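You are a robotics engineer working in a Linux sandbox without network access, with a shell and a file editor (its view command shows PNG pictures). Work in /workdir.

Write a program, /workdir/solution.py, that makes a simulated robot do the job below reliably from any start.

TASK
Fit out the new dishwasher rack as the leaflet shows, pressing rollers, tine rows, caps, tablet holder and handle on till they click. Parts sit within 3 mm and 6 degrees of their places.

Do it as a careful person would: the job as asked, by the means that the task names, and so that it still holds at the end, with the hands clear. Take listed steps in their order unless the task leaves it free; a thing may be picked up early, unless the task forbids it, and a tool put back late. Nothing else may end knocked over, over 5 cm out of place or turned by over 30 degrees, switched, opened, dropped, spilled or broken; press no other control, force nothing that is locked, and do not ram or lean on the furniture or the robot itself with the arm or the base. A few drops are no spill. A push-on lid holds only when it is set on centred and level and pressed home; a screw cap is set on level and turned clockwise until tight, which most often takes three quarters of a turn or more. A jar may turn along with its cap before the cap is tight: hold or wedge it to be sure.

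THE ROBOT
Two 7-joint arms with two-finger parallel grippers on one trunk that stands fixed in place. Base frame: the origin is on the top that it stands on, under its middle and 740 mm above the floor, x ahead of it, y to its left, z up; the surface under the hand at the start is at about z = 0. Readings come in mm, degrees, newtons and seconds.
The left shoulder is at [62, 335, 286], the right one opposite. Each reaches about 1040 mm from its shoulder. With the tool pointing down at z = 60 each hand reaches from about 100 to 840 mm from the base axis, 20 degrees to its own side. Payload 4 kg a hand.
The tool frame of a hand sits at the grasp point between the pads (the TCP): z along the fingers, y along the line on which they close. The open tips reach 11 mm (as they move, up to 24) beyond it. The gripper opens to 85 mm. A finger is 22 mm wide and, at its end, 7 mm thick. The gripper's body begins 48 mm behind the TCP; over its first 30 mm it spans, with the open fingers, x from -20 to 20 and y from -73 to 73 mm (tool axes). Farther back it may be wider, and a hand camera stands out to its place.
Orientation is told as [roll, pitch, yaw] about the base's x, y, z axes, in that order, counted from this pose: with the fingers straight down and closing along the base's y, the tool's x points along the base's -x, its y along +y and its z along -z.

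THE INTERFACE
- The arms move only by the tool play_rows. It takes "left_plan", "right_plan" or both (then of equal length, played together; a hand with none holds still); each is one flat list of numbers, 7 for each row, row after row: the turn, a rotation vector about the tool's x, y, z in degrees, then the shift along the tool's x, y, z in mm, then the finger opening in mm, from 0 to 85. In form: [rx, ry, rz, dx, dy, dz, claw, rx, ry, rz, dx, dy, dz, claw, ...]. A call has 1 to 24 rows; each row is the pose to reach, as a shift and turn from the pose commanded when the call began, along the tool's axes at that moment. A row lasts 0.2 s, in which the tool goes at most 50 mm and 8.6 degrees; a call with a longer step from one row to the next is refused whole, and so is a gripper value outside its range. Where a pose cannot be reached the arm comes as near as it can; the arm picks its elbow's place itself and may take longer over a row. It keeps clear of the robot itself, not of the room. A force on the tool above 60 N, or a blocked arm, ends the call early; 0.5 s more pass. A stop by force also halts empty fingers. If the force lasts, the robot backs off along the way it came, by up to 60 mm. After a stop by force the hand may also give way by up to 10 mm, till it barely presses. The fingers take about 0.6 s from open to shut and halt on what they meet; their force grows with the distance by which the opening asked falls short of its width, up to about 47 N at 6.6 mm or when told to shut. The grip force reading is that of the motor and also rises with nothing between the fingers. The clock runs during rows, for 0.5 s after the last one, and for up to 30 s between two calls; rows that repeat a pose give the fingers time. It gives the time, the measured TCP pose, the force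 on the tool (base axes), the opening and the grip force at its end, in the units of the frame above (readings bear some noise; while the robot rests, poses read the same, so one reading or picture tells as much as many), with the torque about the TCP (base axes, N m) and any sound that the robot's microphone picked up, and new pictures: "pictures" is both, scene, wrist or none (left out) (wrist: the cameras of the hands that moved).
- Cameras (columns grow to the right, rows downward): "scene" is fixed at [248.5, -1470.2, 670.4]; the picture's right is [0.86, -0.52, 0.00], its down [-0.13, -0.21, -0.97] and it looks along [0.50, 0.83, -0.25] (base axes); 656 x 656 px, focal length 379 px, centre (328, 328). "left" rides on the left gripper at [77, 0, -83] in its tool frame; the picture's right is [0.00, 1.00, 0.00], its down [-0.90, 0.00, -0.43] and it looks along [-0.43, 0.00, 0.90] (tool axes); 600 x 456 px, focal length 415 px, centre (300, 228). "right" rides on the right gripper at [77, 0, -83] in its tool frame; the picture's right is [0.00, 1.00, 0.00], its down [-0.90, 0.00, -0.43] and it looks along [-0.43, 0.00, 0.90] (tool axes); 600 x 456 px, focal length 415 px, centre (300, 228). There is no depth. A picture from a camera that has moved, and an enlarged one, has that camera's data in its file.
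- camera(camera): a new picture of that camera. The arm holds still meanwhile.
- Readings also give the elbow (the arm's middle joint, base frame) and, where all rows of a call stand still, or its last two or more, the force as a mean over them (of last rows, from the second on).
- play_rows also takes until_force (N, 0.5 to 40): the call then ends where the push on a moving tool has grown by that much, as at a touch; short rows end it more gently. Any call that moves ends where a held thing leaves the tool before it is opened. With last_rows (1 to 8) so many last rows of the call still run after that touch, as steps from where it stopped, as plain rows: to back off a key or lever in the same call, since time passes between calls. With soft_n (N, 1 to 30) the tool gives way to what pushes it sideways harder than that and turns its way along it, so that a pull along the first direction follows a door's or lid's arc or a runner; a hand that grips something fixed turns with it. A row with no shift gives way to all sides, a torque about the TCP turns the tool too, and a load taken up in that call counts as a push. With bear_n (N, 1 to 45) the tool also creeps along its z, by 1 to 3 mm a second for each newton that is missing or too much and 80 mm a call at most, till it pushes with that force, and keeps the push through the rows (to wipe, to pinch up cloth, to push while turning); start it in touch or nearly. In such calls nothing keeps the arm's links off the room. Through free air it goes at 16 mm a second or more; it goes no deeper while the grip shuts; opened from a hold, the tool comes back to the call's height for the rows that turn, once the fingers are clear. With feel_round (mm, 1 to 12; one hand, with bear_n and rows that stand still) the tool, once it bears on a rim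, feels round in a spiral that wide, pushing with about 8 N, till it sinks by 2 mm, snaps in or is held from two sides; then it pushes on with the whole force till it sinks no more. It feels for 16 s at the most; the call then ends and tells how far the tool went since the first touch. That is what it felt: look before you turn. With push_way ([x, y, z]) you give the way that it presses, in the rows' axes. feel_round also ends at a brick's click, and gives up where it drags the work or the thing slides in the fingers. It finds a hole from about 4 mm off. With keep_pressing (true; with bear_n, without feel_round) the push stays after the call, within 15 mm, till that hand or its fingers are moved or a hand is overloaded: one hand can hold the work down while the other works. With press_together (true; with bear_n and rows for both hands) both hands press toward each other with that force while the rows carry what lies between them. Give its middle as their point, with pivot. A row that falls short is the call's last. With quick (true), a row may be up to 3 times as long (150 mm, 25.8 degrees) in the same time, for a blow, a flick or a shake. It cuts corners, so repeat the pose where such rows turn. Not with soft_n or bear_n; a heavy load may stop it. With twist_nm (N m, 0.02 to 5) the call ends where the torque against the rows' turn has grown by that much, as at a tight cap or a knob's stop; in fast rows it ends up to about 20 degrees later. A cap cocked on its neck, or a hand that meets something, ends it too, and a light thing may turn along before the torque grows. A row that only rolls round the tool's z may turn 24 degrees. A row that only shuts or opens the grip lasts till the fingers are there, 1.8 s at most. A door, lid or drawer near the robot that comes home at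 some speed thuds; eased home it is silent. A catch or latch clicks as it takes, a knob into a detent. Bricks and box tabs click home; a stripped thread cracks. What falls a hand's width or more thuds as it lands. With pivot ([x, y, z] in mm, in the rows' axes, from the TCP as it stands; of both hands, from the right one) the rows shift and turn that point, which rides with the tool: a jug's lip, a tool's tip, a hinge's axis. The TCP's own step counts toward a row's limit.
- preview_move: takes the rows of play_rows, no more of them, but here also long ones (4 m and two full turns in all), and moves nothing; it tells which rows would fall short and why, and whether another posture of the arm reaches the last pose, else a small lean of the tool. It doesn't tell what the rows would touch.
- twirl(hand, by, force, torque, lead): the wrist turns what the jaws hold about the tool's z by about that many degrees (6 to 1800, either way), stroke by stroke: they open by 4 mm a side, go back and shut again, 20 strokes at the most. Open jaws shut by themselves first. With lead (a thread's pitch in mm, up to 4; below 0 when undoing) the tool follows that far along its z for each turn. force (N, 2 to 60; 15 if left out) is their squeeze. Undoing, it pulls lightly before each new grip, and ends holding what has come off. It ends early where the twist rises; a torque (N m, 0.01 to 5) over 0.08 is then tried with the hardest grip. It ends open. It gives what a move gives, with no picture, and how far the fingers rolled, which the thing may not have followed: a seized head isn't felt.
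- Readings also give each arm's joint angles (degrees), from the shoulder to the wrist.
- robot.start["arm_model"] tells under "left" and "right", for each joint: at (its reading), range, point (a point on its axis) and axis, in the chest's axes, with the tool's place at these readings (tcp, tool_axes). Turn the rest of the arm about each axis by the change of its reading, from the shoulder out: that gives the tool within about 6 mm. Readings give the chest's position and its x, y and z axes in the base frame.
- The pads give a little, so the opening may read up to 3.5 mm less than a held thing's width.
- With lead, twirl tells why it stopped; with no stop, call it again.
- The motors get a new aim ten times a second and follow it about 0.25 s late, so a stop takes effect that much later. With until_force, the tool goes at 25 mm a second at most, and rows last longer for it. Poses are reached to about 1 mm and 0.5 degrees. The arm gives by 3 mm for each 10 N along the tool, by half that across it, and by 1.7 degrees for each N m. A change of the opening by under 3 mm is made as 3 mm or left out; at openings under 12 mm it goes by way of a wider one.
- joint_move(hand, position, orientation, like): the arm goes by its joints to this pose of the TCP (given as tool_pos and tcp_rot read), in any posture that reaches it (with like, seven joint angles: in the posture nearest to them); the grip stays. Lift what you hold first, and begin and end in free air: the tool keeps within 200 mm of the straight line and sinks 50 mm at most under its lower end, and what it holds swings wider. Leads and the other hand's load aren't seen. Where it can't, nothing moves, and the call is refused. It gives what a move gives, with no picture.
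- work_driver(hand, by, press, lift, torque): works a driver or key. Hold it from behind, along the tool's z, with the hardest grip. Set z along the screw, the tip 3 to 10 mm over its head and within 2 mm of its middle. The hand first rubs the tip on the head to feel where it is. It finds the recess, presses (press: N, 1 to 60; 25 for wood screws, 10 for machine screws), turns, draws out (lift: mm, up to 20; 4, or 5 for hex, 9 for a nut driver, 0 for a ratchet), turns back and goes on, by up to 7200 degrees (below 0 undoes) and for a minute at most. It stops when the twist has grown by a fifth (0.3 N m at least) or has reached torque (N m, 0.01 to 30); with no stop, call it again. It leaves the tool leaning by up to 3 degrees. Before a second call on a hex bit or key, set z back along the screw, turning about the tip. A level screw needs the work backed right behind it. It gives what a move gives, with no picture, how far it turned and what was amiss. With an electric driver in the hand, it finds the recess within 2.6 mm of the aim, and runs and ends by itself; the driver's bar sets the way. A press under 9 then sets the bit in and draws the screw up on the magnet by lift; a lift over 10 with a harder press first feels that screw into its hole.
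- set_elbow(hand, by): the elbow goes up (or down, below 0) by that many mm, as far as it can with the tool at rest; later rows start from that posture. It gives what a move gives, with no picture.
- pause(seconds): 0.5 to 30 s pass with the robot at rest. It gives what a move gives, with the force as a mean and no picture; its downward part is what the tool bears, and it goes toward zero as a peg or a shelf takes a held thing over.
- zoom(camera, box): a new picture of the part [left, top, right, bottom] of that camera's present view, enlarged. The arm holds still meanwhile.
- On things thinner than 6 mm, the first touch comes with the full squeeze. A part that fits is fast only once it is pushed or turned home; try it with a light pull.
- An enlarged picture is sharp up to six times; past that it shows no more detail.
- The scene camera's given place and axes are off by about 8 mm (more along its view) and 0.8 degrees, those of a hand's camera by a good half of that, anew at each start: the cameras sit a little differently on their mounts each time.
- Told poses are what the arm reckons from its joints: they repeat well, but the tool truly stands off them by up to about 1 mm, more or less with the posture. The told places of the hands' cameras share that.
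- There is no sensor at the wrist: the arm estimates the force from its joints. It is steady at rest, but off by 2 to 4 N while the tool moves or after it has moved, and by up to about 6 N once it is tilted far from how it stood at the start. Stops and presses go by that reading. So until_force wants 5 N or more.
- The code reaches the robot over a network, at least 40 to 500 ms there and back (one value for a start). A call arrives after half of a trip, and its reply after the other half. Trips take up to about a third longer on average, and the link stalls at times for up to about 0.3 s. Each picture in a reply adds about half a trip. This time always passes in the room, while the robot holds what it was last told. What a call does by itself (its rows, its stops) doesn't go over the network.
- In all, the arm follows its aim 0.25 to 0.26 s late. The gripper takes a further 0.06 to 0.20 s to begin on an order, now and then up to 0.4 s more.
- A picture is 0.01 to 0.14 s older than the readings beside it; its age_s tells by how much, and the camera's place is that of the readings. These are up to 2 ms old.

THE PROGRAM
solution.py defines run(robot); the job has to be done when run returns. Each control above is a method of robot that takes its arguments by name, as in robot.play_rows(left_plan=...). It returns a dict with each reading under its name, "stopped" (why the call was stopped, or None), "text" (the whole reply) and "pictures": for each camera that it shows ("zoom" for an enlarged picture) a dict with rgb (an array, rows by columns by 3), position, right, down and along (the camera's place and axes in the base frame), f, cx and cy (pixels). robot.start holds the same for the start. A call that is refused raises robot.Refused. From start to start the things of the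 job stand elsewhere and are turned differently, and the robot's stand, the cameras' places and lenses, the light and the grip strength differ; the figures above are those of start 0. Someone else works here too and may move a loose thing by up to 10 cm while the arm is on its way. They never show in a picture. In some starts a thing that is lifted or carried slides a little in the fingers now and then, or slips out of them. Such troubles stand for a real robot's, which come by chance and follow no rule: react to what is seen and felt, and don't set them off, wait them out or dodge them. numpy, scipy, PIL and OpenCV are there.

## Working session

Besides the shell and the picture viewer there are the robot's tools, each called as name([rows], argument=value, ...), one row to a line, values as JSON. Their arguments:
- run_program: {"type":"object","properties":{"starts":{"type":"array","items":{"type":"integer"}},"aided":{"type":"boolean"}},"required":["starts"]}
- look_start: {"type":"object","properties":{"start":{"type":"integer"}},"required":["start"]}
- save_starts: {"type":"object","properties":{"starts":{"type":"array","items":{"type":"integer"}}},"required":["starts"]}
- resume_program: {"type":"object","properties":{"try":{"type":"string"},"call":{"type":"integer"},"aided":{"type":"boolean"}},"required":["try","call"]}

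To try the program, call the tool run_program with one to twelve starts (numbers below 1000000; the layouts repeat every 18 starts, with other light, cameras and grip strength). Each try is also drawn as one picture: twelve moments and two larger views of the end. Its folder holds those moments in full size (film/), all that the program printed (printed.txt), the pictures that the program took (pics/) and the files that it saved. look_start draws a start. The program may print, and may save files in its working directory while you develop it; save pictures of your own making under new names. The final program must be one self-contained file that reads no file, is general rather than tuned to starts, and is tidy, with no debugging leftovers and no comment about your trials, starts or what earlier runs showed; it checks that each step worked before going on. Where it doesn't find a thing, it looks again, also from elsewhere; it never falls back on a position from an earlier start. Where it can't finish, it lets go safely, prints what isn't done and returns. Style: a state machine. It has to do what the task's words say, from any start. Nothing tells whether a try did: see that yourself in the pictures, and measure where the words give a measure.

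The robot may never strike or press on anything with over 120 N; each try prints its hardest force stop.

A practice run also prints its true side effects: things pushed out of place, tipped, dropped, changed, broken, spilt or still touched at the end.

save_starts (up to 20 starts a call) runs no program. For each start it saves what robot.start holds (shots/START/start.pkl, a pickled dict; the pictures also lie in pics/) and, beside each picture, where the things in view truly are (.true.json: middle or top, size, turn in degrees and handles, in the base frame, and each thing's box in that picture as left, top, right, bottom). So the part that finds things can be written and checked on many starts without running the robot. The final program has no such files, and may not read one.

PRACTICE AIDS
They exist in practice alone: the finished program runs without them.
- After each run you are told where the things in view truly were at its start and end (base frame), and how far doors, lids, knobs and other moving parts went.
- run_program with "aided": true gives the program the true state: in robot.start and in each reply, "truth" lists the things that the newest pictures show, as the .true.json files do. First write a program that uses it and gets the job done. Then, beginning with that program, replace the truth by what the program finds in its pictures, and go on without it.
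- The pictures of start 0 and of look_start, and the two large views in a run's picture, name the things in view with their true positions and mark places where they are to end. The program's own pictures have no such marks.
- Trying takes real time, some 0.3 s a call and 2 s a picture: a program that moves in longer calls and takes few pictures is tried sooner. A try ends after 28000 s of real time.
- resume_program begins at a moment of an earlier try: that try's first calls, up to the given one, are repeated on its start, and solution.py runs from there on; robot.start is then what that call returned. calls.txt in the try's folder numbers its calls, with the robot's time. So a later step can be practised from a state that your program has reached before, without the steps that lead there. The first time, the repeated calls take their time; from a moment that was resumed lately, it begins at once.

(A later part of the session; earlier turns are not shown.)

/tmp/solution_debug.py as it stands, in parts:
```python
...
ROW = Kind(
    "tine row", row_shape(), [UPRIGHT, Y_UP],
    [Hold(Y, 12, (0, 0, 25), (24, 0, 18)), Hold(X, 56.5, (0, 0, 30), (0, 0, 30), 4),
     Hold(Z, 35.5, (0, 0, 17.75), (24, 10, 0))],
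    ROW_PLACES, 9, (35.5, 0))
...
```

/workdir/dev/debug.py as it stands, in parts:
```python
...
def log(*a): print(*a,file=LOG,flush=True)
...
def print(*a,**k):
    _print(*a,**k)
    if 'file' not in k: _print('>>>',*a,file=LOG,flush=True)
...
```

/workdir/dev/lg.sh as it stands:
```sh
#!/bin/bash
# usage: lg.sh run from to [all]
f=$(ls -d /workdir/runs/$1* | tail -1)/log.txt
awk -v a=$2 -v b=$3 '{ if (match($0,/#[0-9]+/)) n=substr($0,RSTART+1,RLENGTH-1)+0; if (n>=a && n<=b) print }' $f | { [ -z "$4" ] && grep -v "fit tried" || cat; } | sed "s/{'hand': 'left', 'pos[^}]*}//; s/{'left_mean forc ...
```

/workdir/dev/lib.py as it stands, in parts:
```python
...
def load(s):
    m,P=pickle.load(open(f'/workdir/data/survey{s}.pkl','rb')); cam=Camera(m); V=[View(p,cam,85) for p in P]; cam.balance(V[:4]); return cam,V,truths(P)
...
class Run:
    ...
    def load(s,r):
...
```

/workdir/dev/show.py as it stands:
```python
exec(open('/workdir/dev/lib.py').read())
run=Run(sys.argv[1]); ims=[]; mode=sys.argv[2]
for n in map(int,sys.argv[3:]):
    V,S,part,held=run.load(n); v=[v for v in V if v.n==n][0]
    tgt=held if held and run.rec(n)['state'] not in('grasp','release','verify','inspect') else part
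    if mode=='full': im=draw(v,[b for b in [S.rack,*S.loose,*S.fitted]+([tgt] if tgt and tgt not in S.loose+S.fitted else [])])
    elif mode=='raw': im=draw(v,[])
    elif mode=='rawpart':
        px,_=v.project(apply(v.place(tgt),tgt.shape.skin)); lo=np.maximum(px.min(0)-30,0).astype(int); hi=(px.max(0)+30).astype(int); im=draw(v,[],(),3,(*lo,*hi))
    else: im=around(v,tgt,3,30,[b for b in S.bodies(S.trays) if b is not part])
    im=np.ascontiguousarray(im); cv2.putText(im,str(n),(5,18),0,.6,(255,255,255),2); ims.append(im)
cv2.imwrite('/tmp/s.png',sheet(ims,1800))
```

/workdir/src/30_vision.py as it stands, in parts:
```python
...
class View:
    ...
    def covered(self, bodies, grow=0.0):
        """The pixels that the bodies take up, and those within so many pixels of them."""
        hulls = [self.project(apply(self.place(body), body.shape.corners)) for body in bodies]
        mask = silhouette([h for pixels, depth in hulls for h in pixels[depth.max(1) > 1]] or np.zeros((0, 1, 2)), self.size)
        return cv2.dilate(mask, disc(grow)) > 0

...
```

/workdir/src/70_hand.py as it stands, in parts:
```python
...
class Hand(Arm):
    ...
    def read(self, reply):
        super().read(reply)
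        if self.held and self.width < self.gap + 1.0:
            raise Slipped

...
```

View /workdir/runs/032_start52/film.png

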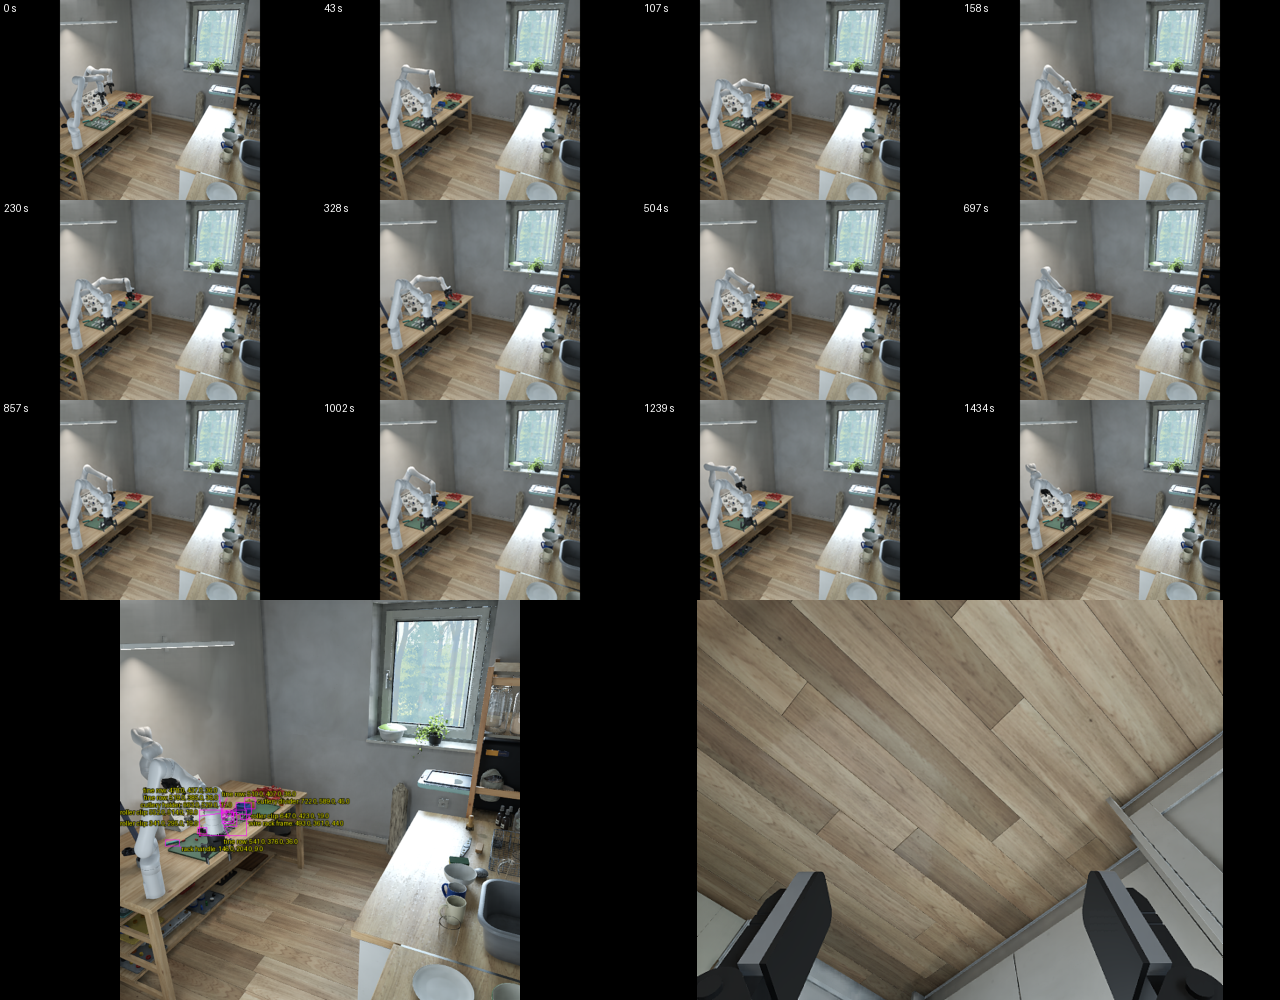

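```bash
cd /workdir && dev/lg.sh 032_start52 494 560 | head -150
```

```text
 #494 camera
 fit level tine row sup 0.89 n697 d[ 0. 0. 0. -0. -0. -0.] at[334.8 26.6 30.3] 
 fit level tine row sup 0.88 n697 d[-0. 0. 0.2 -0. 0. 0. ] at[334.8 26.6 30.2] 
 truth tine row [0.8 0.6 0.2] 0 mine 0 [4.0, 56.0]
== prepare #494 t=918 cpu=73
 plan S0.0 h0 0u/0>0u/0 g20,20 part-in-tool [ 0. 0. 21.8] pick [334.8 26.6 51. ] place [541.8 377.1 57. ]
== grasp #494 t=918 cpu=73
 #495 join n=0 p[363.9 -2.9 123.3] F[0.8 0.3 1.4] w84.7/0 
 #496 join n=0 p[335. 26.4 114. ] F[ 0.3 0.4 -1.2] w84.7/0 
 #497 camera
 fit grasp tine row sup 0.92 n225 d[ 0.1 -0.1 -0.1 -0.2 0.2 -0.1] at[335. 26.6 30.1] 
 #498 play n=1 p[334.9 26.4 114. ] F[ 0.3 0.4 -1.1] w19.6/0 
 #499 play u7 n=9 p[334.8 26.6 76.2] F[0. 0.8 0.1] w19.6/0 
 #500 play u7 n=8 p[334.9 26.8 50.5] F[-1. 0.2 2. ] w19.6/0 
 #501 play n=2 p[335.1 26.6 50.7] F[-1. 0.2 2. ] w19.6/0 
 #502 play n=1 p[335.1 26.6 50.7] F[-1. 0.1 2. ] w12.1/36 
 #503 play u15 n=4 p[335.2 26. 65.9] F[-0.5 1.2 -0.8] w12.1/36 
== carry #503 t=938 cpu=73
 #504 play n=3 p[335.5 27. 150.1] F[-0.1 1.1 -1.7] w12.1/35 
 #505 join n=0 p[480.1 169.7 155.2] F[-1.4 -0.5 0.1] w12.1/35 
 #506 join n=0 p[542.3 377.3 155.2] F[-1. -0.3 -0.3] w3.5/0 {'stopped': 'stopped (left hand): the held thing left the tool; the commanded pose is now the measured one', 'stopped (left hand)'
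== lose #506 t=948 cpu=73
 #507 play n=1 p[542.2 377.2 155.1] F[-1.2 -0.2 -0.3] w3.5/0 
 #508 play n=5 p[542.6 377.1 180.2] F[ 0. -0.7 0.2] w3.5/0 
 #509 play n=3 p[541.9 377.2 215.5] F[ 0.3 -0.5 -0.1] w3.5/0 
 #510 play n=1 p[542. 377.2 215.2] F[ 0.3 -0.5 -0.1] w85.1/0 
>>> tine row: it slipped out
== look_round #510 t=953 cpu=73
 #511 join n=0 p[561.6 397.3 257.9] F[-1.1 0.6 0.2] w85.1/0 
 #512 camera
 #513 join n=0 p[524.1 396.9 258.6] F[1. 1.1 0.5] w85.1/0 
 #514 join n=0 p[463.4 333.7 244. ] F[ 0.2 0.2 -0.7] w85.1/0 
 #515 camera
 fit follow rack sup 0.88 n2958 d[-0. -0. 0. 0.1 -0. -0. ] at[492.9 361.5 44. ] 
== choose #515 t=958 cpu=74
== inspect #515 t=958 cpu=74
 #516 join n=0 p[433.5 211.7 183.5] F[0.7 1.3 0. ] w85.1/0 
 #517 join n=0 p[358.5 41.8 150.9] F[-1. -0.1 -1.2] w85.1/0 
 #518 camera
 #519 join n=0 p[386.9 -20.7 146.6] F[-0.4 0.2 0.1] w85.1/0 
 #520 join n=0 p[416.2 -49.5 148.4] F[-0.4 2.7 -0.2] w85.1/0 
 #521 camera
 fit level tine row sup 0.87 n697 d[ 0. -0. 0. -0. -0. 0.] at[371.7 -10.2 30.4] 
 fit level tine row sup 0.86 n696 d[-0. -0. 0.3 -0. 0. -0. ] at[371.7 -10.2 30.3] 
 truth tine row [ 0.7 -0.2 0.3] 0 mine 0 [4.0, 56.0]
== prepare #521 t=971 cpu=75
 plan S0.0 h0 0u/0>0u/0 g20,20 part-in-tool [ 0. 0. 21.8] pick [371.7 -10.2 51.1] place [541.7 377.1 56.9]
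== grasp #521 t=971 cpu=76
 #522 join n=0 p[399.5 -36.4 125.2] F[ 0.4 1.3 -0.2] w85.1/0 
 #523 join n=0 p[371.4 -10.5 112.8] F[0.9 1.5 0.8] w85.1/0 
 #524 camera
 fit grasp tine row sup 0.93 n225 d[ 0.2 -0.1 -0.1 -0.1 -0. -0.1] at[371.9 -10.2 30.2] 
 #525 play n=1 p[371.3 -10.5 112.6] F[0.9 1.5 0.8] w20.5/0 
 #526 play u7 n=9 p[372. -10. 75.4] F[-0.4 -0.5 0.6] w20.5/0 
 #527 play u7 n=8 p[372.1 -10.1 51.2] F[1.1 0.1 0.2] w20.5/0 
 #528 play n=1 p[372.1 -10.2 51.3] F[1. 0.1 0.9] w12.1/39 
 #529 play u15 n=4 p[371.7 -9.5 66.3] F[-0.6 1. -1.4] w12.1/38 
== carry #529 t=989 cpu=76
 #530 play n=3 p[371.6 -9.4 149.4] F[-1.1 0.7 -0.2] w12.1/38 
 #531 join n=0 p[502.5 161.9 155.2] F[-0.9 1.5 -1.1] w12.1/38 
 #532 join n=0 p[541.4 377.4 154.5] F[-0.9 -0.1 0.9] w12.1/39 
 #533 play u7 n=9 p[541.6 376.9 117.2] F[ 0.2 0.1 -0.5] w12.1/38 
 #534 camera
 fit held tine row sup 0.85 n111 d[ 0.6 0. 0.5 0.1 -0.2 -0. ] at[ 0.7 0.1 21.3] 
 fit follow rack sup 0.82 n742 d[-0.2 -0.3 0.1 0.1 -0. -0. ] at[492.7 361.2 44.1] 
== align #534 t=1001 cpu=76
 #535 play u7 n=10 p[542.4 376.9 110.8] F[-0.8 0.3 1.5] w12.1/38 TOUCH row 3
 #536 camera
 fit held tine row sup 0.83 n111 d[ 0.6 0.1 0.5 0.1 -0.2 -0. ] at[ 0.7 0.1 21.3] 
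 #537 play n=4 p[542. 376.8 130.2] F[-1.6 0.8 -0.7] w12.1/38 
>>> tine row: it could not be brought to its seat
== replan #537 t=1004 cpu=76
== carry #537 t=1004 cpu=76
 #538 play n=2 p[541.8 376.7 149.4] F[-0.2 0.4 -0.5] w12.1/38 
 #539 join n=0 p[541. 375.8 149.8] F[-0.7 0.9 0. ] w12.1/39 
 #540 play u7 n=8 p[540.7 376.6 117.1] F[-0.8 1.3 0.8] w12.1/39 
 #541 camera
 fit held tine row sup 0.83 n111 d[ 0.6 0.1 0.5 0. -0.2 -0. ] at[ 0.7 0.1 21.3] 
 fit follow rack sup 0.84 n748 d[ 0. 0.1 0. 0. -0. -0. ] at[492.7 361.3 44. ] 
== align #541 t=1008 cpu=76
 #542 play u7 n=10 p[541.1 376.8 110.4] F[-0.6 0.5 2. ] w12.1/38 TOUCH row 3
 #543 camera
 fit held tine row sup 0.82 n111 d[ 0.6 0.1 0.4 0.1 -0.2 -0. ] at[ 0.7 0.1 21.2] 
 #544 play n=3 p[540.7 376.5 130.3] F[0.1 0.5 0.1] w12.1/38 
>>> tine row: it could not be brought to its seat
== replan #544 t=1011 cpu=77
== carry #544 t=1011 cpu=77
 #545 play n=2 p[540.8 377. 149.6] F[-0.7 1.9 -1.7] w12.1/39 
 #546 join n=0 p[541.2 375.8 148.9] F[ 0. 0.7 -0.7] w12.1/39 
 #547 play u7 n=8 p[540.9 377. 118.1] F[-0.7 2.2 -0.5] w12.1/38 
 #548 camera
 fit held tine row sup 0.86 n111 d[ 0.6 0. 0.5 0.1 -0.2 0. ] at[ 0.7 0.1 21.3] 
 fit follow rack sup 0.83 n761 d[-0.2 -0.1 0.1 0. -0. 0. ] at[492.5 361.2 44.1] 
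== align #548 t=1015 cpu=77
 #549 play u7 n=10 p[541.5 377. 110.7] F[-2. 0.8 0.1] w12.1/38 TOUCH row 4
 #550 camera
 fit held tine row sup 0.81 n111 d[ 0.6 0.1 0.5 0.1 -0.2 -0. ] at[ 0.7 0.1 21.3] 
 #551 play n=3 p[540.4 376.9 130.3] F[-1.8 1.6 0.2] w12.1/38 
>>> tine row: it could not be brought to its seat
== replan #551 t=1018 cpu=77
== carry #551 t=1018 cpu=77
 #552 play n=2 p[539.9 376.7 149.7] F[-0.2 0.7 -0.2] w12.1/38 
 #553 join n=0 p[540. 376.6 149.5] F[-0.2 0.8 -0.2] w12.1/38 
 #554 play u7 n=8 p[541.2 376.2 117.1] F[-0.4 1.9 -0.1] w12.1/38 
 #555 camera
 fit held tine row sup 0.83 n112 d[ 0.6 0.1 0.5 0.1 -0.2 -0. ] at[ 0.7 0.1 21.3] 
 fit follow rack sup 0.82 n744 d[ 0.1 -0.1 0.1 0. -0.1 -0. ] at[492.6 361.1 44.1] 
== align #555 t=1022 cpu=78
 #556 play u7 n=10 p[542.1 376.4 110.6] F[-1.1 1.4 1.3] w12.1/39 TOUCH row 3
 #557 camera
 fit held tine row sup 0.82 n111 d[ 0.6 0.1 0.5 0.1 -0.2 -0. ] at[ 0.7 0.1 21.3] 
 #558 play n=3 p[541.2 376.2 130.1] F[-0.3 1.1 -1.2] w12.1/38 
>>> tine row: it could not be brought to its seat
== replan #558 t=1025 cpu=78
== carry #558 t=1025 cpu=78
 #559 play n=2 p[541.1 376.5 152.5] F[-0.6 -0.1 -1. ] w12.1/39 
 #560 join n=0 p[541.5 377.6 157.9] F[ 0.6 1.3 -0.7] w12.1/38 
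```

```bash
cd /workdir && python3 dev/show.py 032_start52 full 512 515 534; ls runs/032_start52/pics | tail -5; grep -n "506\|507" runs/032_start52/calls.txt | head -3; grep "#506" runs/032_start52/log.txt
```

```text
868_left.png
870_left.json
870_left.png
873_left.json
873_left.png
266:266 507.6 s joint_move
506:506 947.8 s joint_move
507:507 948.6 s play_rows
    #506 join  n=0 p[542.3 377.3 155.2] F[-1.  -0.3 -0.3] w3.5/0 {'stopped': 'stopped (left hand): the held thing left the tool; the commanded pose is now the measured one', 'stopped (left hand)': 'the held thing left the tool; the commanded pose is now the measured one'}
== lose  #506 t=948 cpu=73
```

View /tmp/s.png

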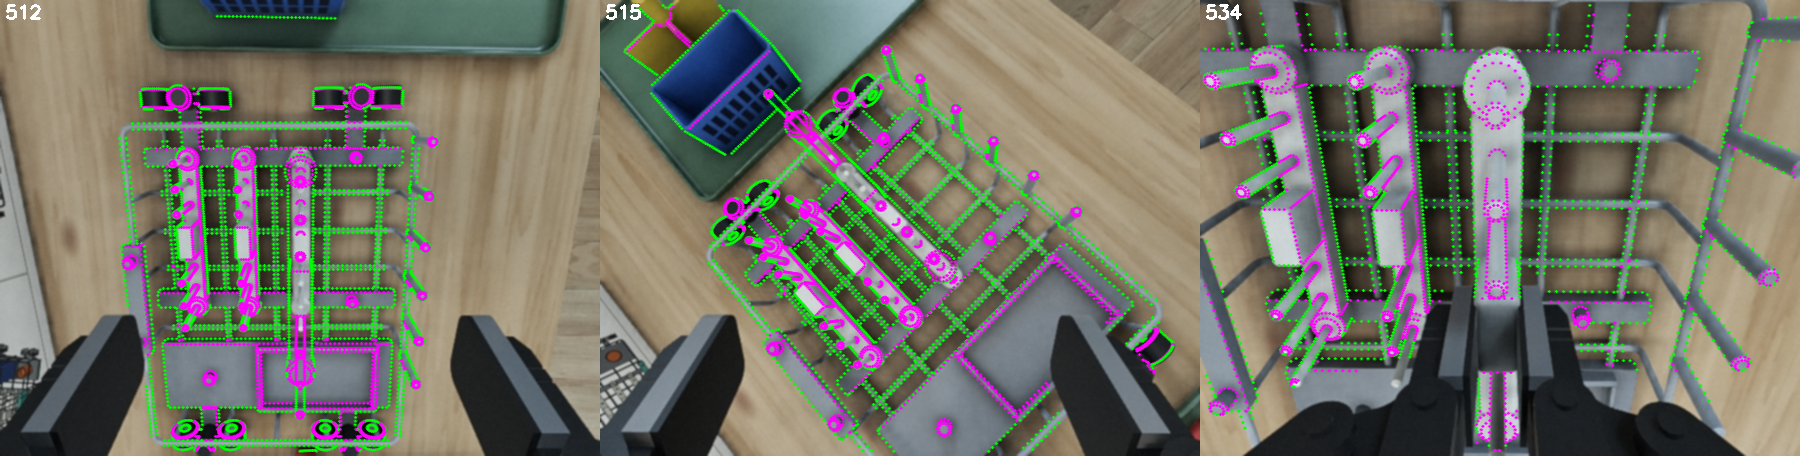

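```bash
cd /workdir && dev/lg.sh 032_start52 596 612; grep -l "slipped out" runs/*/log.txt | while read f; do echo $f; grep -B8 "slipped out" $f | grep "held thing left" | cut -c1-80; done; python3 dev/show.py 032_start52 raw 512 604 606
```

```text
 #596 camera
 fit held tine row sup 0.86 n112 d[ 0.8 -0. 0.1 0.2 -0.1 0.1] at[ 0.9 0.1 20.9] 
 #597 play n=3 p[541.1 376.3 132.4] F[-0.3 -0.2 0.1] w12.1/38 
>>> tine row: it could not be brought to its seat
== replan #597 t=1100 cpu=81
== carry #597 t=1100 cpu=81
 #598 play n=2 p[541.2 376.6 151.6] F[-0.2 -1.3 -0.5] w2.9/0 {'stopped': 'stopped in row 2 (left hand): the held thing left the tool; the commanded pose is now the measured one'}
== lose #598 t=1102 cpu=81
 #599 play n=1 p[541.1 376.6 151.5] F[-0.2 -1.3 -0.5] w2.9/0 
 #600 play n=5 p[541.7 376.3 176.7] F[ 0.4 0.3 -1.3] w2.9/0 
 #601 play n=3 p[540.5 377.2 211.7] F[-1.4 0.5 -0.6] w2.9/0 
 #602 play n=1 p[540.5 377.2 211.5] F[-1.3 0.6 -0.6] w84.7/0 
>>> tine row: it slipped out
== look_round #602 t=1106 cpu=81
 #603 join n=0 p[561.5 396.8 258.1] F[-0.5 0.1 -0.4] w84.7/0 
 #604 camera
 #605 join n=0 p[523. 396. 258.3] F[ 0.6 1.5 -0.1] w84.7/0 
 #606 join n=0 p[462.2 334.1 243.8] F[0. 0.5 0.2] w84.7/0 
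 #607 camera
 fit follow rack sup 0.82 n2961 d[ 0.1 0.2 0.6 0.1 -0.1 0.1] at[492.8 361.4 44.6] 
== choose #607 t=1112 cpu=82
== search #607 t=1112 cpu=82
 #608 join n=0 p[609. 435.2 324.2] F[-0.3 0.9 -0.1] w84.7/0 
 #609 join n=0 p[694.3 521.1 371.2] F[0.2 1.3 0.2] w84.7/0 
 #610 join n=0 p[739.5 584.3 397.2] F[-1.6 0.7 0.6] w84.7/0 
 #611 camera
 #612 join n=0 p[673.7 482. 407.3] F[-0.6 0.2 -0.9] w84.7/0 
runs/015_start0/log.txt
runs/018_start7/log.txt
    #190 play  n=12 p[430.  294.6 307.6] F[ 0.8  1.  -3.6] w6.4/0 {'stopped': 's
runs/024_start3/log.txt
    #41 play  n=9 p[603.2 264.6 126.3] F[-1.   0.5  0.1] w56.4/0 {'stopped': 'st
    #801 play  n=12 p[518.8 238.8 127.4] F[ 1.7 -0.8  2.2] w5.2/0 {'stopped': 's
runs/026_start12/log.txt
    #417 play  n=4 p[129.5 160.8 163. ] F[ 0.2 -1.7  0. ] w47.1/0 {'stopped': 's
runs/027_start12/log.txt
    #44 play  n=3 p[663.8 528.  166.8] F[1.3 0.2 0. ] w52.1/0 {'stopped': 'stopp
runs/032_start36/log.txt
    #427 play  n=1 p[523.4 214.  151.4] F[ 3.3 -1.8 -2. ] w7.2/0 {'stopped': 'st
    #589 join  n=0 p[537.8 501.1 149.7] F[ 0.6 -0.4 -0.8] w7.7/0 {'stopped': 'st
runs/032_start45/log.txt
    #48 join  n=0 p[619.4 295.3 124.6] F[-0.4  0.1  1.3] w58.3/0 {'stopped': 'st
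runs/032_start52/log.txt
    #506 join  n=0 p[542.3 377.3 155.2] F[-1.  -0.3 -0.3] w3.5/0 {'stopped': 'st
    #598 play  n=2 p[541.2 376.6 151.6] F[-0.2 -1.3 -0.5] w2.9/0 {'stopped': 'stTraceback (most recent call last):
  File "/workdir/dev/show.py", line 4, in <module>
    V,S,part,held=run.load(n); v=[v for v in V if v.n==n][0]
                  ~~~~~~~~^^^
  File "<string>", line 29, in load
  File "<string>", line 27, in rec
IndexError: list index out of range
```

```bash
cd /workdir && python3 dev/show.py 032_start52 raw 512 604 607; cat dev/util.py
```

```text
import pickle, glob, sys, json, time
np.set_printoptions(precision=2,suppress=True,linewidth=170)
def draw(view,bodies,others=(),scale=1,crop=None):
    im=np.clip(view.rgb,0,255).astype(np.uint8)[...,::-1].copy()
    im=cv2.resize(im,None,fx=scale,fy=scale,interpolation=cv2.INTER_CUBIC)
    for b in bodies:
        o=Outline(view,b,[*bodies,*others,*view.foreground],1)
        for p,ou in zip(o.pixels,o.outer):
            cv2.circle(im,tuple(int(v) for v in np.round(((p+.5)*scale-.5)*16)),14,(0,255,0) if ou else (255,0,255),-1,cv2.LINE_AA,4)
    if crop is not None: im=im[crop[1]*scale:crop[3]*scale,crop[0]*scale:crop[2]*scale]
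    return im
def around(view,b,scale=1,m=25,others=()):
    px,_=view.project(apply(view.place(b),b.shape.skin)); lo=np.maximum(px.min(0)-m,0).astype(int); hi=(px.max(0)+m).astype(int)
    return draw(view,[b],others,scale,(*lo,*hi))
def sheet(ims,width=1800):
    rows=[];row=[];w=0
    for i in ims:
        if i.size==0: continue
        if w+i.shape[1]>width and row: rows.append(row);row=[];w=0
        row.append(i);w+=i.shape[1]
    rows.append(row)
    W=max(sum(i.shape[1] for i in r) for r in rows); out=[]
    for r in rows:
        H=max(i.shape[0] for i in r); a=np.zeros((H,W,3),np.uint8);x=0
        for i in r: a[:i.shape[0],x:x+i.shape[1]]=i;x+=i.shape[1]
        out.append(a)
    return np.vstack(out)
def rpy_pose(p,rpy): return pose(p,Rotation.from_euler('xyz',rpy,degrees=True).as_matrix()@np.diag([-1.,1,-1]))
```

View /tmp/s.png

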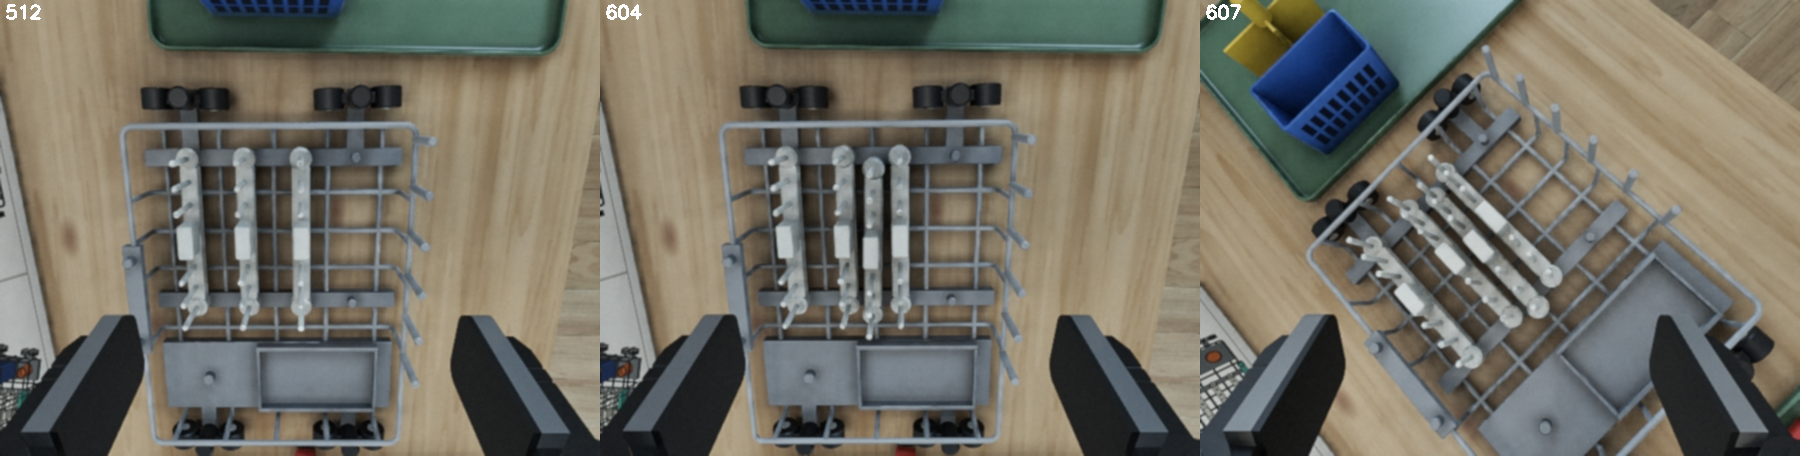

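```bash
cd /workdir && cat > dev/w1.py <<'E'
exec(open('/workdir/dev/lib.py').read())
for d in sorted(glob.glob('runs/03[0-2]*')):
    run=Run(d.split('/')[1])
    rs=[r for r in run.R if r['state']=='check' and r['views']]
    if not rs: continue
    V,S,part,held=run.load(rs[0]); v=V[0]
    rows=[b for b in S.fitted if b.kind is ROW]
    if not rows: continue
    er=lambda m,k: cv2.erode(m.astype(np.uint8),np.ones((k,k)))>0
    mr=er(v.covered(rows),5)&~v.covered(v.foreground+[b for b in S.fitted if b.kind is not ROW],3)
    mk=er(v.covered([S.rack]),3)&~v.covered(v.foreground+S.fitted,3)
    L=np.log(v.rgb/v.camera.cast+8); t=L[...,0]-L[...,2]; b=v.rgb.mean(-1)
    q=lambda a:np.percentile(a,[5,25,50,75,95])
    print(d[5:],'row',q(t[mr]),q(b[mr]).round(),'rack',q(t[mk]),q(b[mk]).round())
E
python3 dev/w1.py
```

```text
031_start19 row [0.   0.01 0.02 0.04 0.08] [120. 157. 186. 206. 238.] rack [-0.05 -0.04 -0.02 -0.    0.07] [ 73. 102. 119. 135. 182.]
031_start22 row [0.   0.03 0.06 0.07 0.1 ] [157. 192. 212. 232. 254.] rack [-0.04 -0.01  0.    0.03  0.07] [ 94. 123. 142. 167. 216.]
031_start26 row [-0.03 -0.03  0.    0.03  0.06] [148. 194. 241. 254. 255.] rack [-0.1  -0.05 -0.03 -0.01  0.03] [ 89. 122. 157. 189. 242.]
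031_start28 row [0.02 0.04 0.05 0.06 0.08] [157. 192. 210. 228. 254.] rack [-0.05 -0.03 -0.01  0.    0.05] [ 84. 114. 132. 155. 209.]
031_start29 row [0.01 0.02 0.03 0.04 0.06] [112. 152. 174. 190. 224.] rack [-0.05 -0.02 -0.    0.02  0.06] [ 74. 103. 116. 128. 171.]
031_start32 row [0.01 0.03 0.04 0.05 0.07] [128. 164. 188. 205. 235.] rack [-0.07 -0.03 -0.01  0.01  0.05] [ 81. 106. 123. 137. 183.]
031_start33 row [0.   0.03 0.05 0.06 0.07] [130. 168. 189. 206. 239.] rack [-0.08 -0.05 -0.03 -0.    0.04] [ 77. 105. 122. 136. 188.]
031_start35 row [0.02 0.03 0.05 0.07 0.1 ] [160. 199. 221. 240. 255.] rack [-0.04 -0.01  0.    0.02  0.07] [102. 133. 154. 174. 221.]
032_start36 row [-0.01  0.02  0.05  0.07  0.1 ] [128. 169. 198. 219. 228.] rack [-0.04 -0.01  0.01  0.03  0.1 ] [ 69.  91. 116. 151. 195.]
032_start38 row [-0.    0.02  0.03  0.04  0.06] [138. 179. 208. 227. 255.] rack [-0.07 -0.04 -0.03  0.    0.04] [ 85. 115. 135. 150. 203.]
032_start41 row [0.01 0.06 0.08 0.1  0.15] [112. 161. 202. 220. 251.] rack [0.01 0.03 0.05 0.07 0.15] [ 98. 128. 149. 162. 198.]
032_start42 row [-0.01  0.02  0.04  0.05  0.07] [120. 148. 170. 192. 219.] rack [-0.1  -0.07 -0.05 -0.03  0.01] [ 64.  87. 109. 129. 178.]
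032_start43 row [0.   0.03 0.05 0.08 0.12] [124. 154. 180. 204. 223.] rack [-0.06 -0.03  0.02  0.06  0.12] [ 64.  88. 106. 141. 185.]
032_start45 row [-0.03  0.01  0.02  0.04  0.06] [128. 160. 179. 196. 231.] rack [-0.09 -0.06 -0.04 -0.02  0.02] [ 66.  92. 112. 125. 168.]
032_start48 row [0.01 0.03 0.04 0.05 0.08] [ 96. 144. 169. 186. 220.] rack [-0.06 -0.04 -0.03 -0.01  0.04] [ 66. 102. 116. 126. 163.]
032_start49 row [-0.03  0.01  0.04  0.06  0.08] [116. 148. 165. 184. 210.] rack [-0.12 -0.07 -0.04 -0.01  0.04] [ 62.  84.  99. 121. 156.]
```

```bash
cd /workdir && for d in runs/03[12]_*; do n=$(basename $d); echo -n "$n: "; awk '/>>> fitted a tine row/{k++} k==3 && (/   plan |^>>>|off goal/){sub(/pick.*/,""); gsub(/ +/," "); printf "%s;", $0} k==4{exit}' $d/log.txt | sed 's/>>> fitted a tine row;//'; echo; done | cut -c1-330
```

```text
031_start19:  plan r1:15.4 h2 15d/5>14d/0 g44,44 part-in-tool [-0. 0. 21.8] ; plan S7.9 h1 59u/0>29d/0 g62,62 part-in-tool [-2.5 0. 21.5] ; off goal j [ 0.3 -0.3 1.1 0.8 0.9 0.1] ;
031_start22:  plan r0:11.3 h1 37d/0>52u/0 g62,62 part-in-tool [ 0. 0. 19.7] ; plan S5.7 h1 15d/0>14d/0 g64,64 part-in-tool [-8. 0. 16.1] ; off goal j [ 0.7 -0.4 1.5 -0.2 0.3 -0.2] ;
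031_start26:  plan S5.7 h1 14d/0>14d/0 g64,64 part-in-tool [-8. 0. 16.1] ; off goal j [-0. -0.1 1.5 -0.3 0.4 -0. ] ;
031_start28:  plan S5.7 h1 14d/0>15d/0 g64,64 part-in-tool [-8. 0. 16.1] ; off goal p [ 0. -0.2 -0.5 0.3 0.2 0. ] snap;
031_start29:  plan S5.7 h1 14d/0>14d/0 g64,64 part-in-tool [-8. 0. 16.1] ; off goal p [ 0.2 0.8 0.2 0.1 -0.1 0.2] snap;
031_start32:  plan r1:14.5 h2 0d/0>0d/0 g44,44 part-in-tool [-0. 0. 17.2] ; plan S9.2 h1 59u/0>30d/0 g62,62 part-in-tool [-2.5 -0. 23.3] ; off goal j [-0.1 -0.1 1.2 -0.2 -0.2 -0.3] ;
031_start33:  plan S5.7 h1 14d/0>14d/0 g64,64 part-in-tool [-8. 0. 16.1] ; off goal j [ 0.6 0.2 1.6 -0.1 -0.1 0.3] ;
031_start35:  plan r1:17.2 h2 0u/0>0d/0 g44,44 part-in-tool [-0. 0. 17.2] ; plan S11.6 h1 52u/0>37d/0 g60,60 part-in-tool [ 2.5 0. 25.1] ; off goal p [ 0.5 -1.1 -0. -0.5 -0. 0.2] snap;
032_start36:  plan r1:12.6 h2 0u/0>0d/0 g44,44 part-in-tool [-0. 0. 17.2] ; plan S7.6 h1 59u/0>29d/0 g62,62 part-in-tool [-2.5 0. 21.5] ; off goal j [-0.9 -1.2 1.4 0. -1.6 -3.8] ;
032_start38:  plan S5.7 h1 15d/0>14d/0 g64,64 part-in-tool [-8. 0. 16.1] ; off goal j [-0.5 0.4 2.1 -0.2 -0.4 0.1] ;
032_start39:  plan S5.7 h1 14d/0>14d/0 g64,64 part-in-tool [-8. 0. 16.1] ; off goal j [-0.2 -0.5 1.7 0.1 -0.5 -0.2] ;>>> tine row: it is not home;>>> tine row: it is not where it was seen;>>> stopping: no tine row was found;>>> not fitted: tine row, prong cap, prong cap, prong cap, prong cap, prong cap, prong cap, tablet holder,
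032_start41:  plan r1:15.4 h2 15d/2>14d/0 g44,44 part-in-tool [-0. 0. 20.3] ; plan S9.2 h1 59u/0>30d/0 g62,62 part-in-tool [-2.5 -0. 23.3] ; off goal j [-0.3 -0.2 1.3 0. -0.1 -0. ] ;
032_start42:  plan S5.7 h1 15d/0>15d/0 g64,64 part-in-tool [-8. 0. 16.1] ; off goal p [ 0.5 0.5 0.3 -0.1 0.2 -0. ] snap;
032_start43:  plan S5.7 h1 14d/0>14d/0 g64,64 part-in-tool [-8. 0. 16.1] ; off goal j [-1.8 0.7 1.7 -1.2 -2. -1. ] ;>>> tine row: it is not home;>>> tine row: it is not where it was seen;>>> tine row: no way to take it was found; plan r0:14.3 h1 34d/0>59u/0 g62,62 part-in-tool [ 5. 0. 17.9] ; plan S5.7 h1 14d/0>15d/0 g64,64 part
032_start45:  plan S5.7 h1 14d/0>14d/0 g64,64 part-in-tool [-8. 0. 16.1] ; off goal j [ 0.3 -0.2 1.9 0.1 -0.1 -0.1] ;
032_start48:  plan r1:13.5 h2 0d/0>0d/0 g44,44 part-in-tool [-0. 0. 17.2] ; plan S8.5 h1 59u/0>30d/0 g62,62 part-in-tool [-2.5 -0. 23.3] ; off goal j [ 0.1 -0.5 0.8 -0.1 0.2 -0.2] ;
032_start49:  plan r0:11.5 h1 44d/0>45u/0 g62,62 part-in-tool [ 2.5 0. 17.9] ; plan S6.1 h1 29d/0>29d/0 g62,62 part-in-tool [-2.5 0. 21.5] ; off goal j [-0.6 0.1 1.5 -0.6 -0.6 -0. ] ;
032_start52: 
```

```bash
cd /workdir && n=$(grep -n "tine row: it is not home" runs/032_start39/log.txt | head -1 | cut -d: -f1); sed -n "$((n-42)),$((n))p" runs/032_start39/log.txt | cut -c1-150 | sed "s/{'until_force': \([0-9]*\).0}/u\1/"
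```

```text
== carry  #549 t=1066 cpu=65
    #550 play  n=3 p[379.6 -18.7 146.9] F[ 0.8 -0.5 -0.8] w56.4/36 
    #551 join  n=0 p[447.3 199.3 146.8] F[-1.4  0.8  0.8] w56.4/36 
    #552 join  n=0 p[391.7 393.8 145.4] F[-0.7 -0.3 -0.7] w56.4/36 
    #553 play u7 n=8 p[392.2 393.8 113.4] F[ 0.7  0.8 -0.4] w56.4/36 
    #554 camera
      fit held tine row sup 0.75 n217 d[-0.5 -0.  -0.  -0.6 -1.2 -3.3] at[-6.9  0.  19.8] 
      fit follow rack sup 0.73 n534 d[-0.5  0.3 -0.1 -0.1 -0.1  0.1] at[463.4 385.7  43.9] 
== align  #554 t=1073 cpu=65
    #555 play u7 n=10 p[390.6 394.3  71.2] F[-1.1 -0.3  0.2] w56.4/36 
    #556 camera
      fit held tine row sup 0.82 n222 d[ 0.1  0.1 -0.5 -0.5 -1.1 -3.4] at[-6.4  0.2 19.3] 
      fit follow rack sup 0.72 n319 d[-0.2  0.3 -0.  -0.1 -0.1  0. ] at[463.1 386.1  44. ] 
== press_on  #556 t=1076 cpu=65
    #557 play  n=3 p[390.8 394.5  64.8] F[-0.2 -0.2  0.4] w56.4/36 
    #558 play  n=2 p[390.8 394.6  65. ] F[-0.3 -0.2  0.4] w56.4/36 
    #559 play  n=2 p[390.3 394.8  64.9] F[-0.4  0.   0.6] w56.4/36 
    #560 play u7 n=11 p[390.5 394.3  55. ] F[ 0.7 -0.9  1.2] w56.4/36 {'stopped': "stopped in row 10 (left hand): the force on the t
    #561 play  n=2 p[390.5 394.4  54.8] F[ 0.8 -1.   7.8] w56.4/36 
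    #562 play  n=2 p[390.5 394.4  54.8] F[ 0.2 -1.1 12.8] w56.4/36 
    #563 play  n=2 p[390.6 394.4  54.7] F[-0.3 -1.  15.5] w56.4/36 
    #564 play  n=2 p[390.7 394.4  54.7] F[-0.7 -1.2 18. ] w56.4/36 
    #565 play  n=2 p[390.6 394.2  54.8] F[0.  0.7 6.2] w56.4/37 
== judge  #565 t=1087 cpu=65
    #566 camera
      fit held tine row sup 0.80 n172 d[ 0.1  0.1 -0.3 -0.1 -0.5 -3.1] at[-6.7  0.4 19.5] 
      fit follow rack sup 0.69 n195 d[-0.1  0.   0.  -0.1 -0.1 -0.1] at[463.  386.1  44. ] 
   off goal j [-0.2 -0.5  1.7  0.1 -0.5 -0.2] 
== release  #566 t=1087 cpu=66
    #567 play  n=1 p[390.8 394.4  54.9] F[ 1.4 -0.1  0.2] w64.4/0 
    #568 play  n=5 p[390.7 394.   77.7] F[ 0.2 -0.8 -1. ] w64.4/0 
    #569 play  n=3 p[390.3 394.4 115.1] F[-1.3  1.3 -0.2] w64.4/0 
    #570 play  n=1 p[390.3 394.4 114.9] F[-1.4  1.3 -0.2] w85.2/0 
== verify  #570 t=1093 cpu=66
    #571 join  n=0 p[405.4 359.8 152.5] F[-1.6 -0.1 -1.3] w85.2/0 
    #572 camera
    #573 join  n=0 p[382.  380.  156.1] F[-0.4 -0.3 -1.4] w85.2/0 
    #574 join  n=0 p[354.5 393.  157.9] F[-1.5 -0.7 -0.6] w85.2/0 
    #575 camera
      fit follow rack sup 0.62 n1523 d[-0.2 -1.8  0.2 -0.   0.   0.3] at[462.9 384.2  44.2] 
      fit follow rack sup 0.62 n1526 d[ 0.1 -0.   0.2 -0.   0.   0. ] at[462.9 384.2  44.2] 
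      fit verify tine row sup 0.14 n626 d[-0.4  1.1  0.9  0.1  1.2 -1.7] at[382.9 403.7  36.7] 
>>> tine row: it is not home
```

```bash
cd /workdir && python3 dev/show.py 032_start39 raw 556 566 572; cp /tmp/s.png /tmp/s1.png; n=$(grep -n "tine row: it is not home" runs/032_start43/log.txt | head -1 | cut -d: -f1); sed -n "$((n-32)),$((n))p" runs/032_start43/log.txt | cut -c1-150 | sed "s/{'until_force': \([0-9]*\).0}/u\1/"
```

```text
      fit follow rack sup 0.71 n319 d[ 0.1  0.2  0.2 -0.1 -0.1  0.1] at[468.9 370.3  44.2] 
== press_on  #506 t=1141 cpu=70
    #507 play  n=3 p[397.9 383.7  65.1] F[-2.4  0.1 -0.9] w56.4/49 
    #508 play  n=2 p[396.8 383.8  65.5] F[-1.3 -1.2 -0.9] w56.4/50 
    #509 play  n=2 p[396.8 383.7  65.4] F[-1.2 -1.3 -0.9] w56.4/50 
    #510 play u7 n=11 p[397.1 383.6  61. ] F[-2.  -1.4 -1.3] w56.4/50 {'stopped': "stopped in row 6 (left hand): the force on the to
    #511 play  n=2 p[396.7 383.4  58.9] F[-2.4 -1.2 -0.1] w56.4/50 
    #512 play  n=2 p[396.9 383.5  56.5] F[-1.6 -0.3 -0.7] w56.4/50 
    #513 play  n=2 p[396.8 383.7  55.1] F[-4.5 -1.5  3.3] w56.4/49 
    #514 play  n=2 p[396.7 383.7  55. ] F[-4.8 -2.2  9.1] w56.4/50 
    #515 play  n=2 p[396.8 383.6  54.9] F[-5.1 -0.2 13.7] w56.4/50 
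    #516 play  n=2 p[396.7 383.7  54.9] F[-4.8 -2.5 16.3] w56.4/49 
    #517 play  n=2 p[396.6 383.6  55.1] F[-2.3 -0.5  4.3] w56.4/50 
== judge  #517 t=1158 cpu=70
    #518 camera
      fit held tine row sup 0.58 n172 d[-0.2  0.2  0.2  0.1  0.4 -2.2] at[-7.3  0.5 20.1] 
      fit follow rack sup 0.70 n193 d[ 0.1 -0.1  0.1 -0.1 -0.1  0. ] at[469.  370.1  44.1] 
   off goal j [-1.8  0.7  1.7 -1.2 -2.  -1. ] 
== release  #518 t=1158 cpu=70
    #519 play  n=1 p[397.1 383.8  55. ] F[ 0.2  1.6 -0.4] w64.4/0 
    #520 play  n=5 p[395.  383.6  78.3] F[-3.4 -1.5 -1.7] w64.4/0 
    #521 play  n=3 p[396.9 384.6 114.7] F[ 1.   0.3 -0.7] w64.4/0 
    #522 play  n=1 p[396.8 384.5 114.4] F[ 1.3  0.5 -0.6] w85.3/0 
== verify  #522 t=1165 cpu=70
    #523 join  n=0 p[401.8 350.2 150.8] F[-0.7  0.  -1.3] w85.3/0 
    #524 camera
    #525 join  n=0 p[386.1 367.9 153.8] F[-1.4  1.2  0.4] w85.3/0 
    #526 join  n=0 p[367.5 380.4 156.2] F[-1.1  0.3 -0.2] w85.3/0 
    #527 camera
      fit follow rack sup 0.63 n1569 d[-0.4 -0.9  0.4 -0.  -0.   0.2] at[468.7 369.1  44.4] 
      fit follow rack sup 0.63 n1571 d[-0.1 -0.   0.4 -0.  -0.   0. ] at[468.7 369.2  44.4] 
      fit verify tine row sup 0.13 n632 d[-0.5  1.4  1.  -0.4  1.  -1.3] at[390.  393.6  36.9] 
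>>> tine row: it is not home
```

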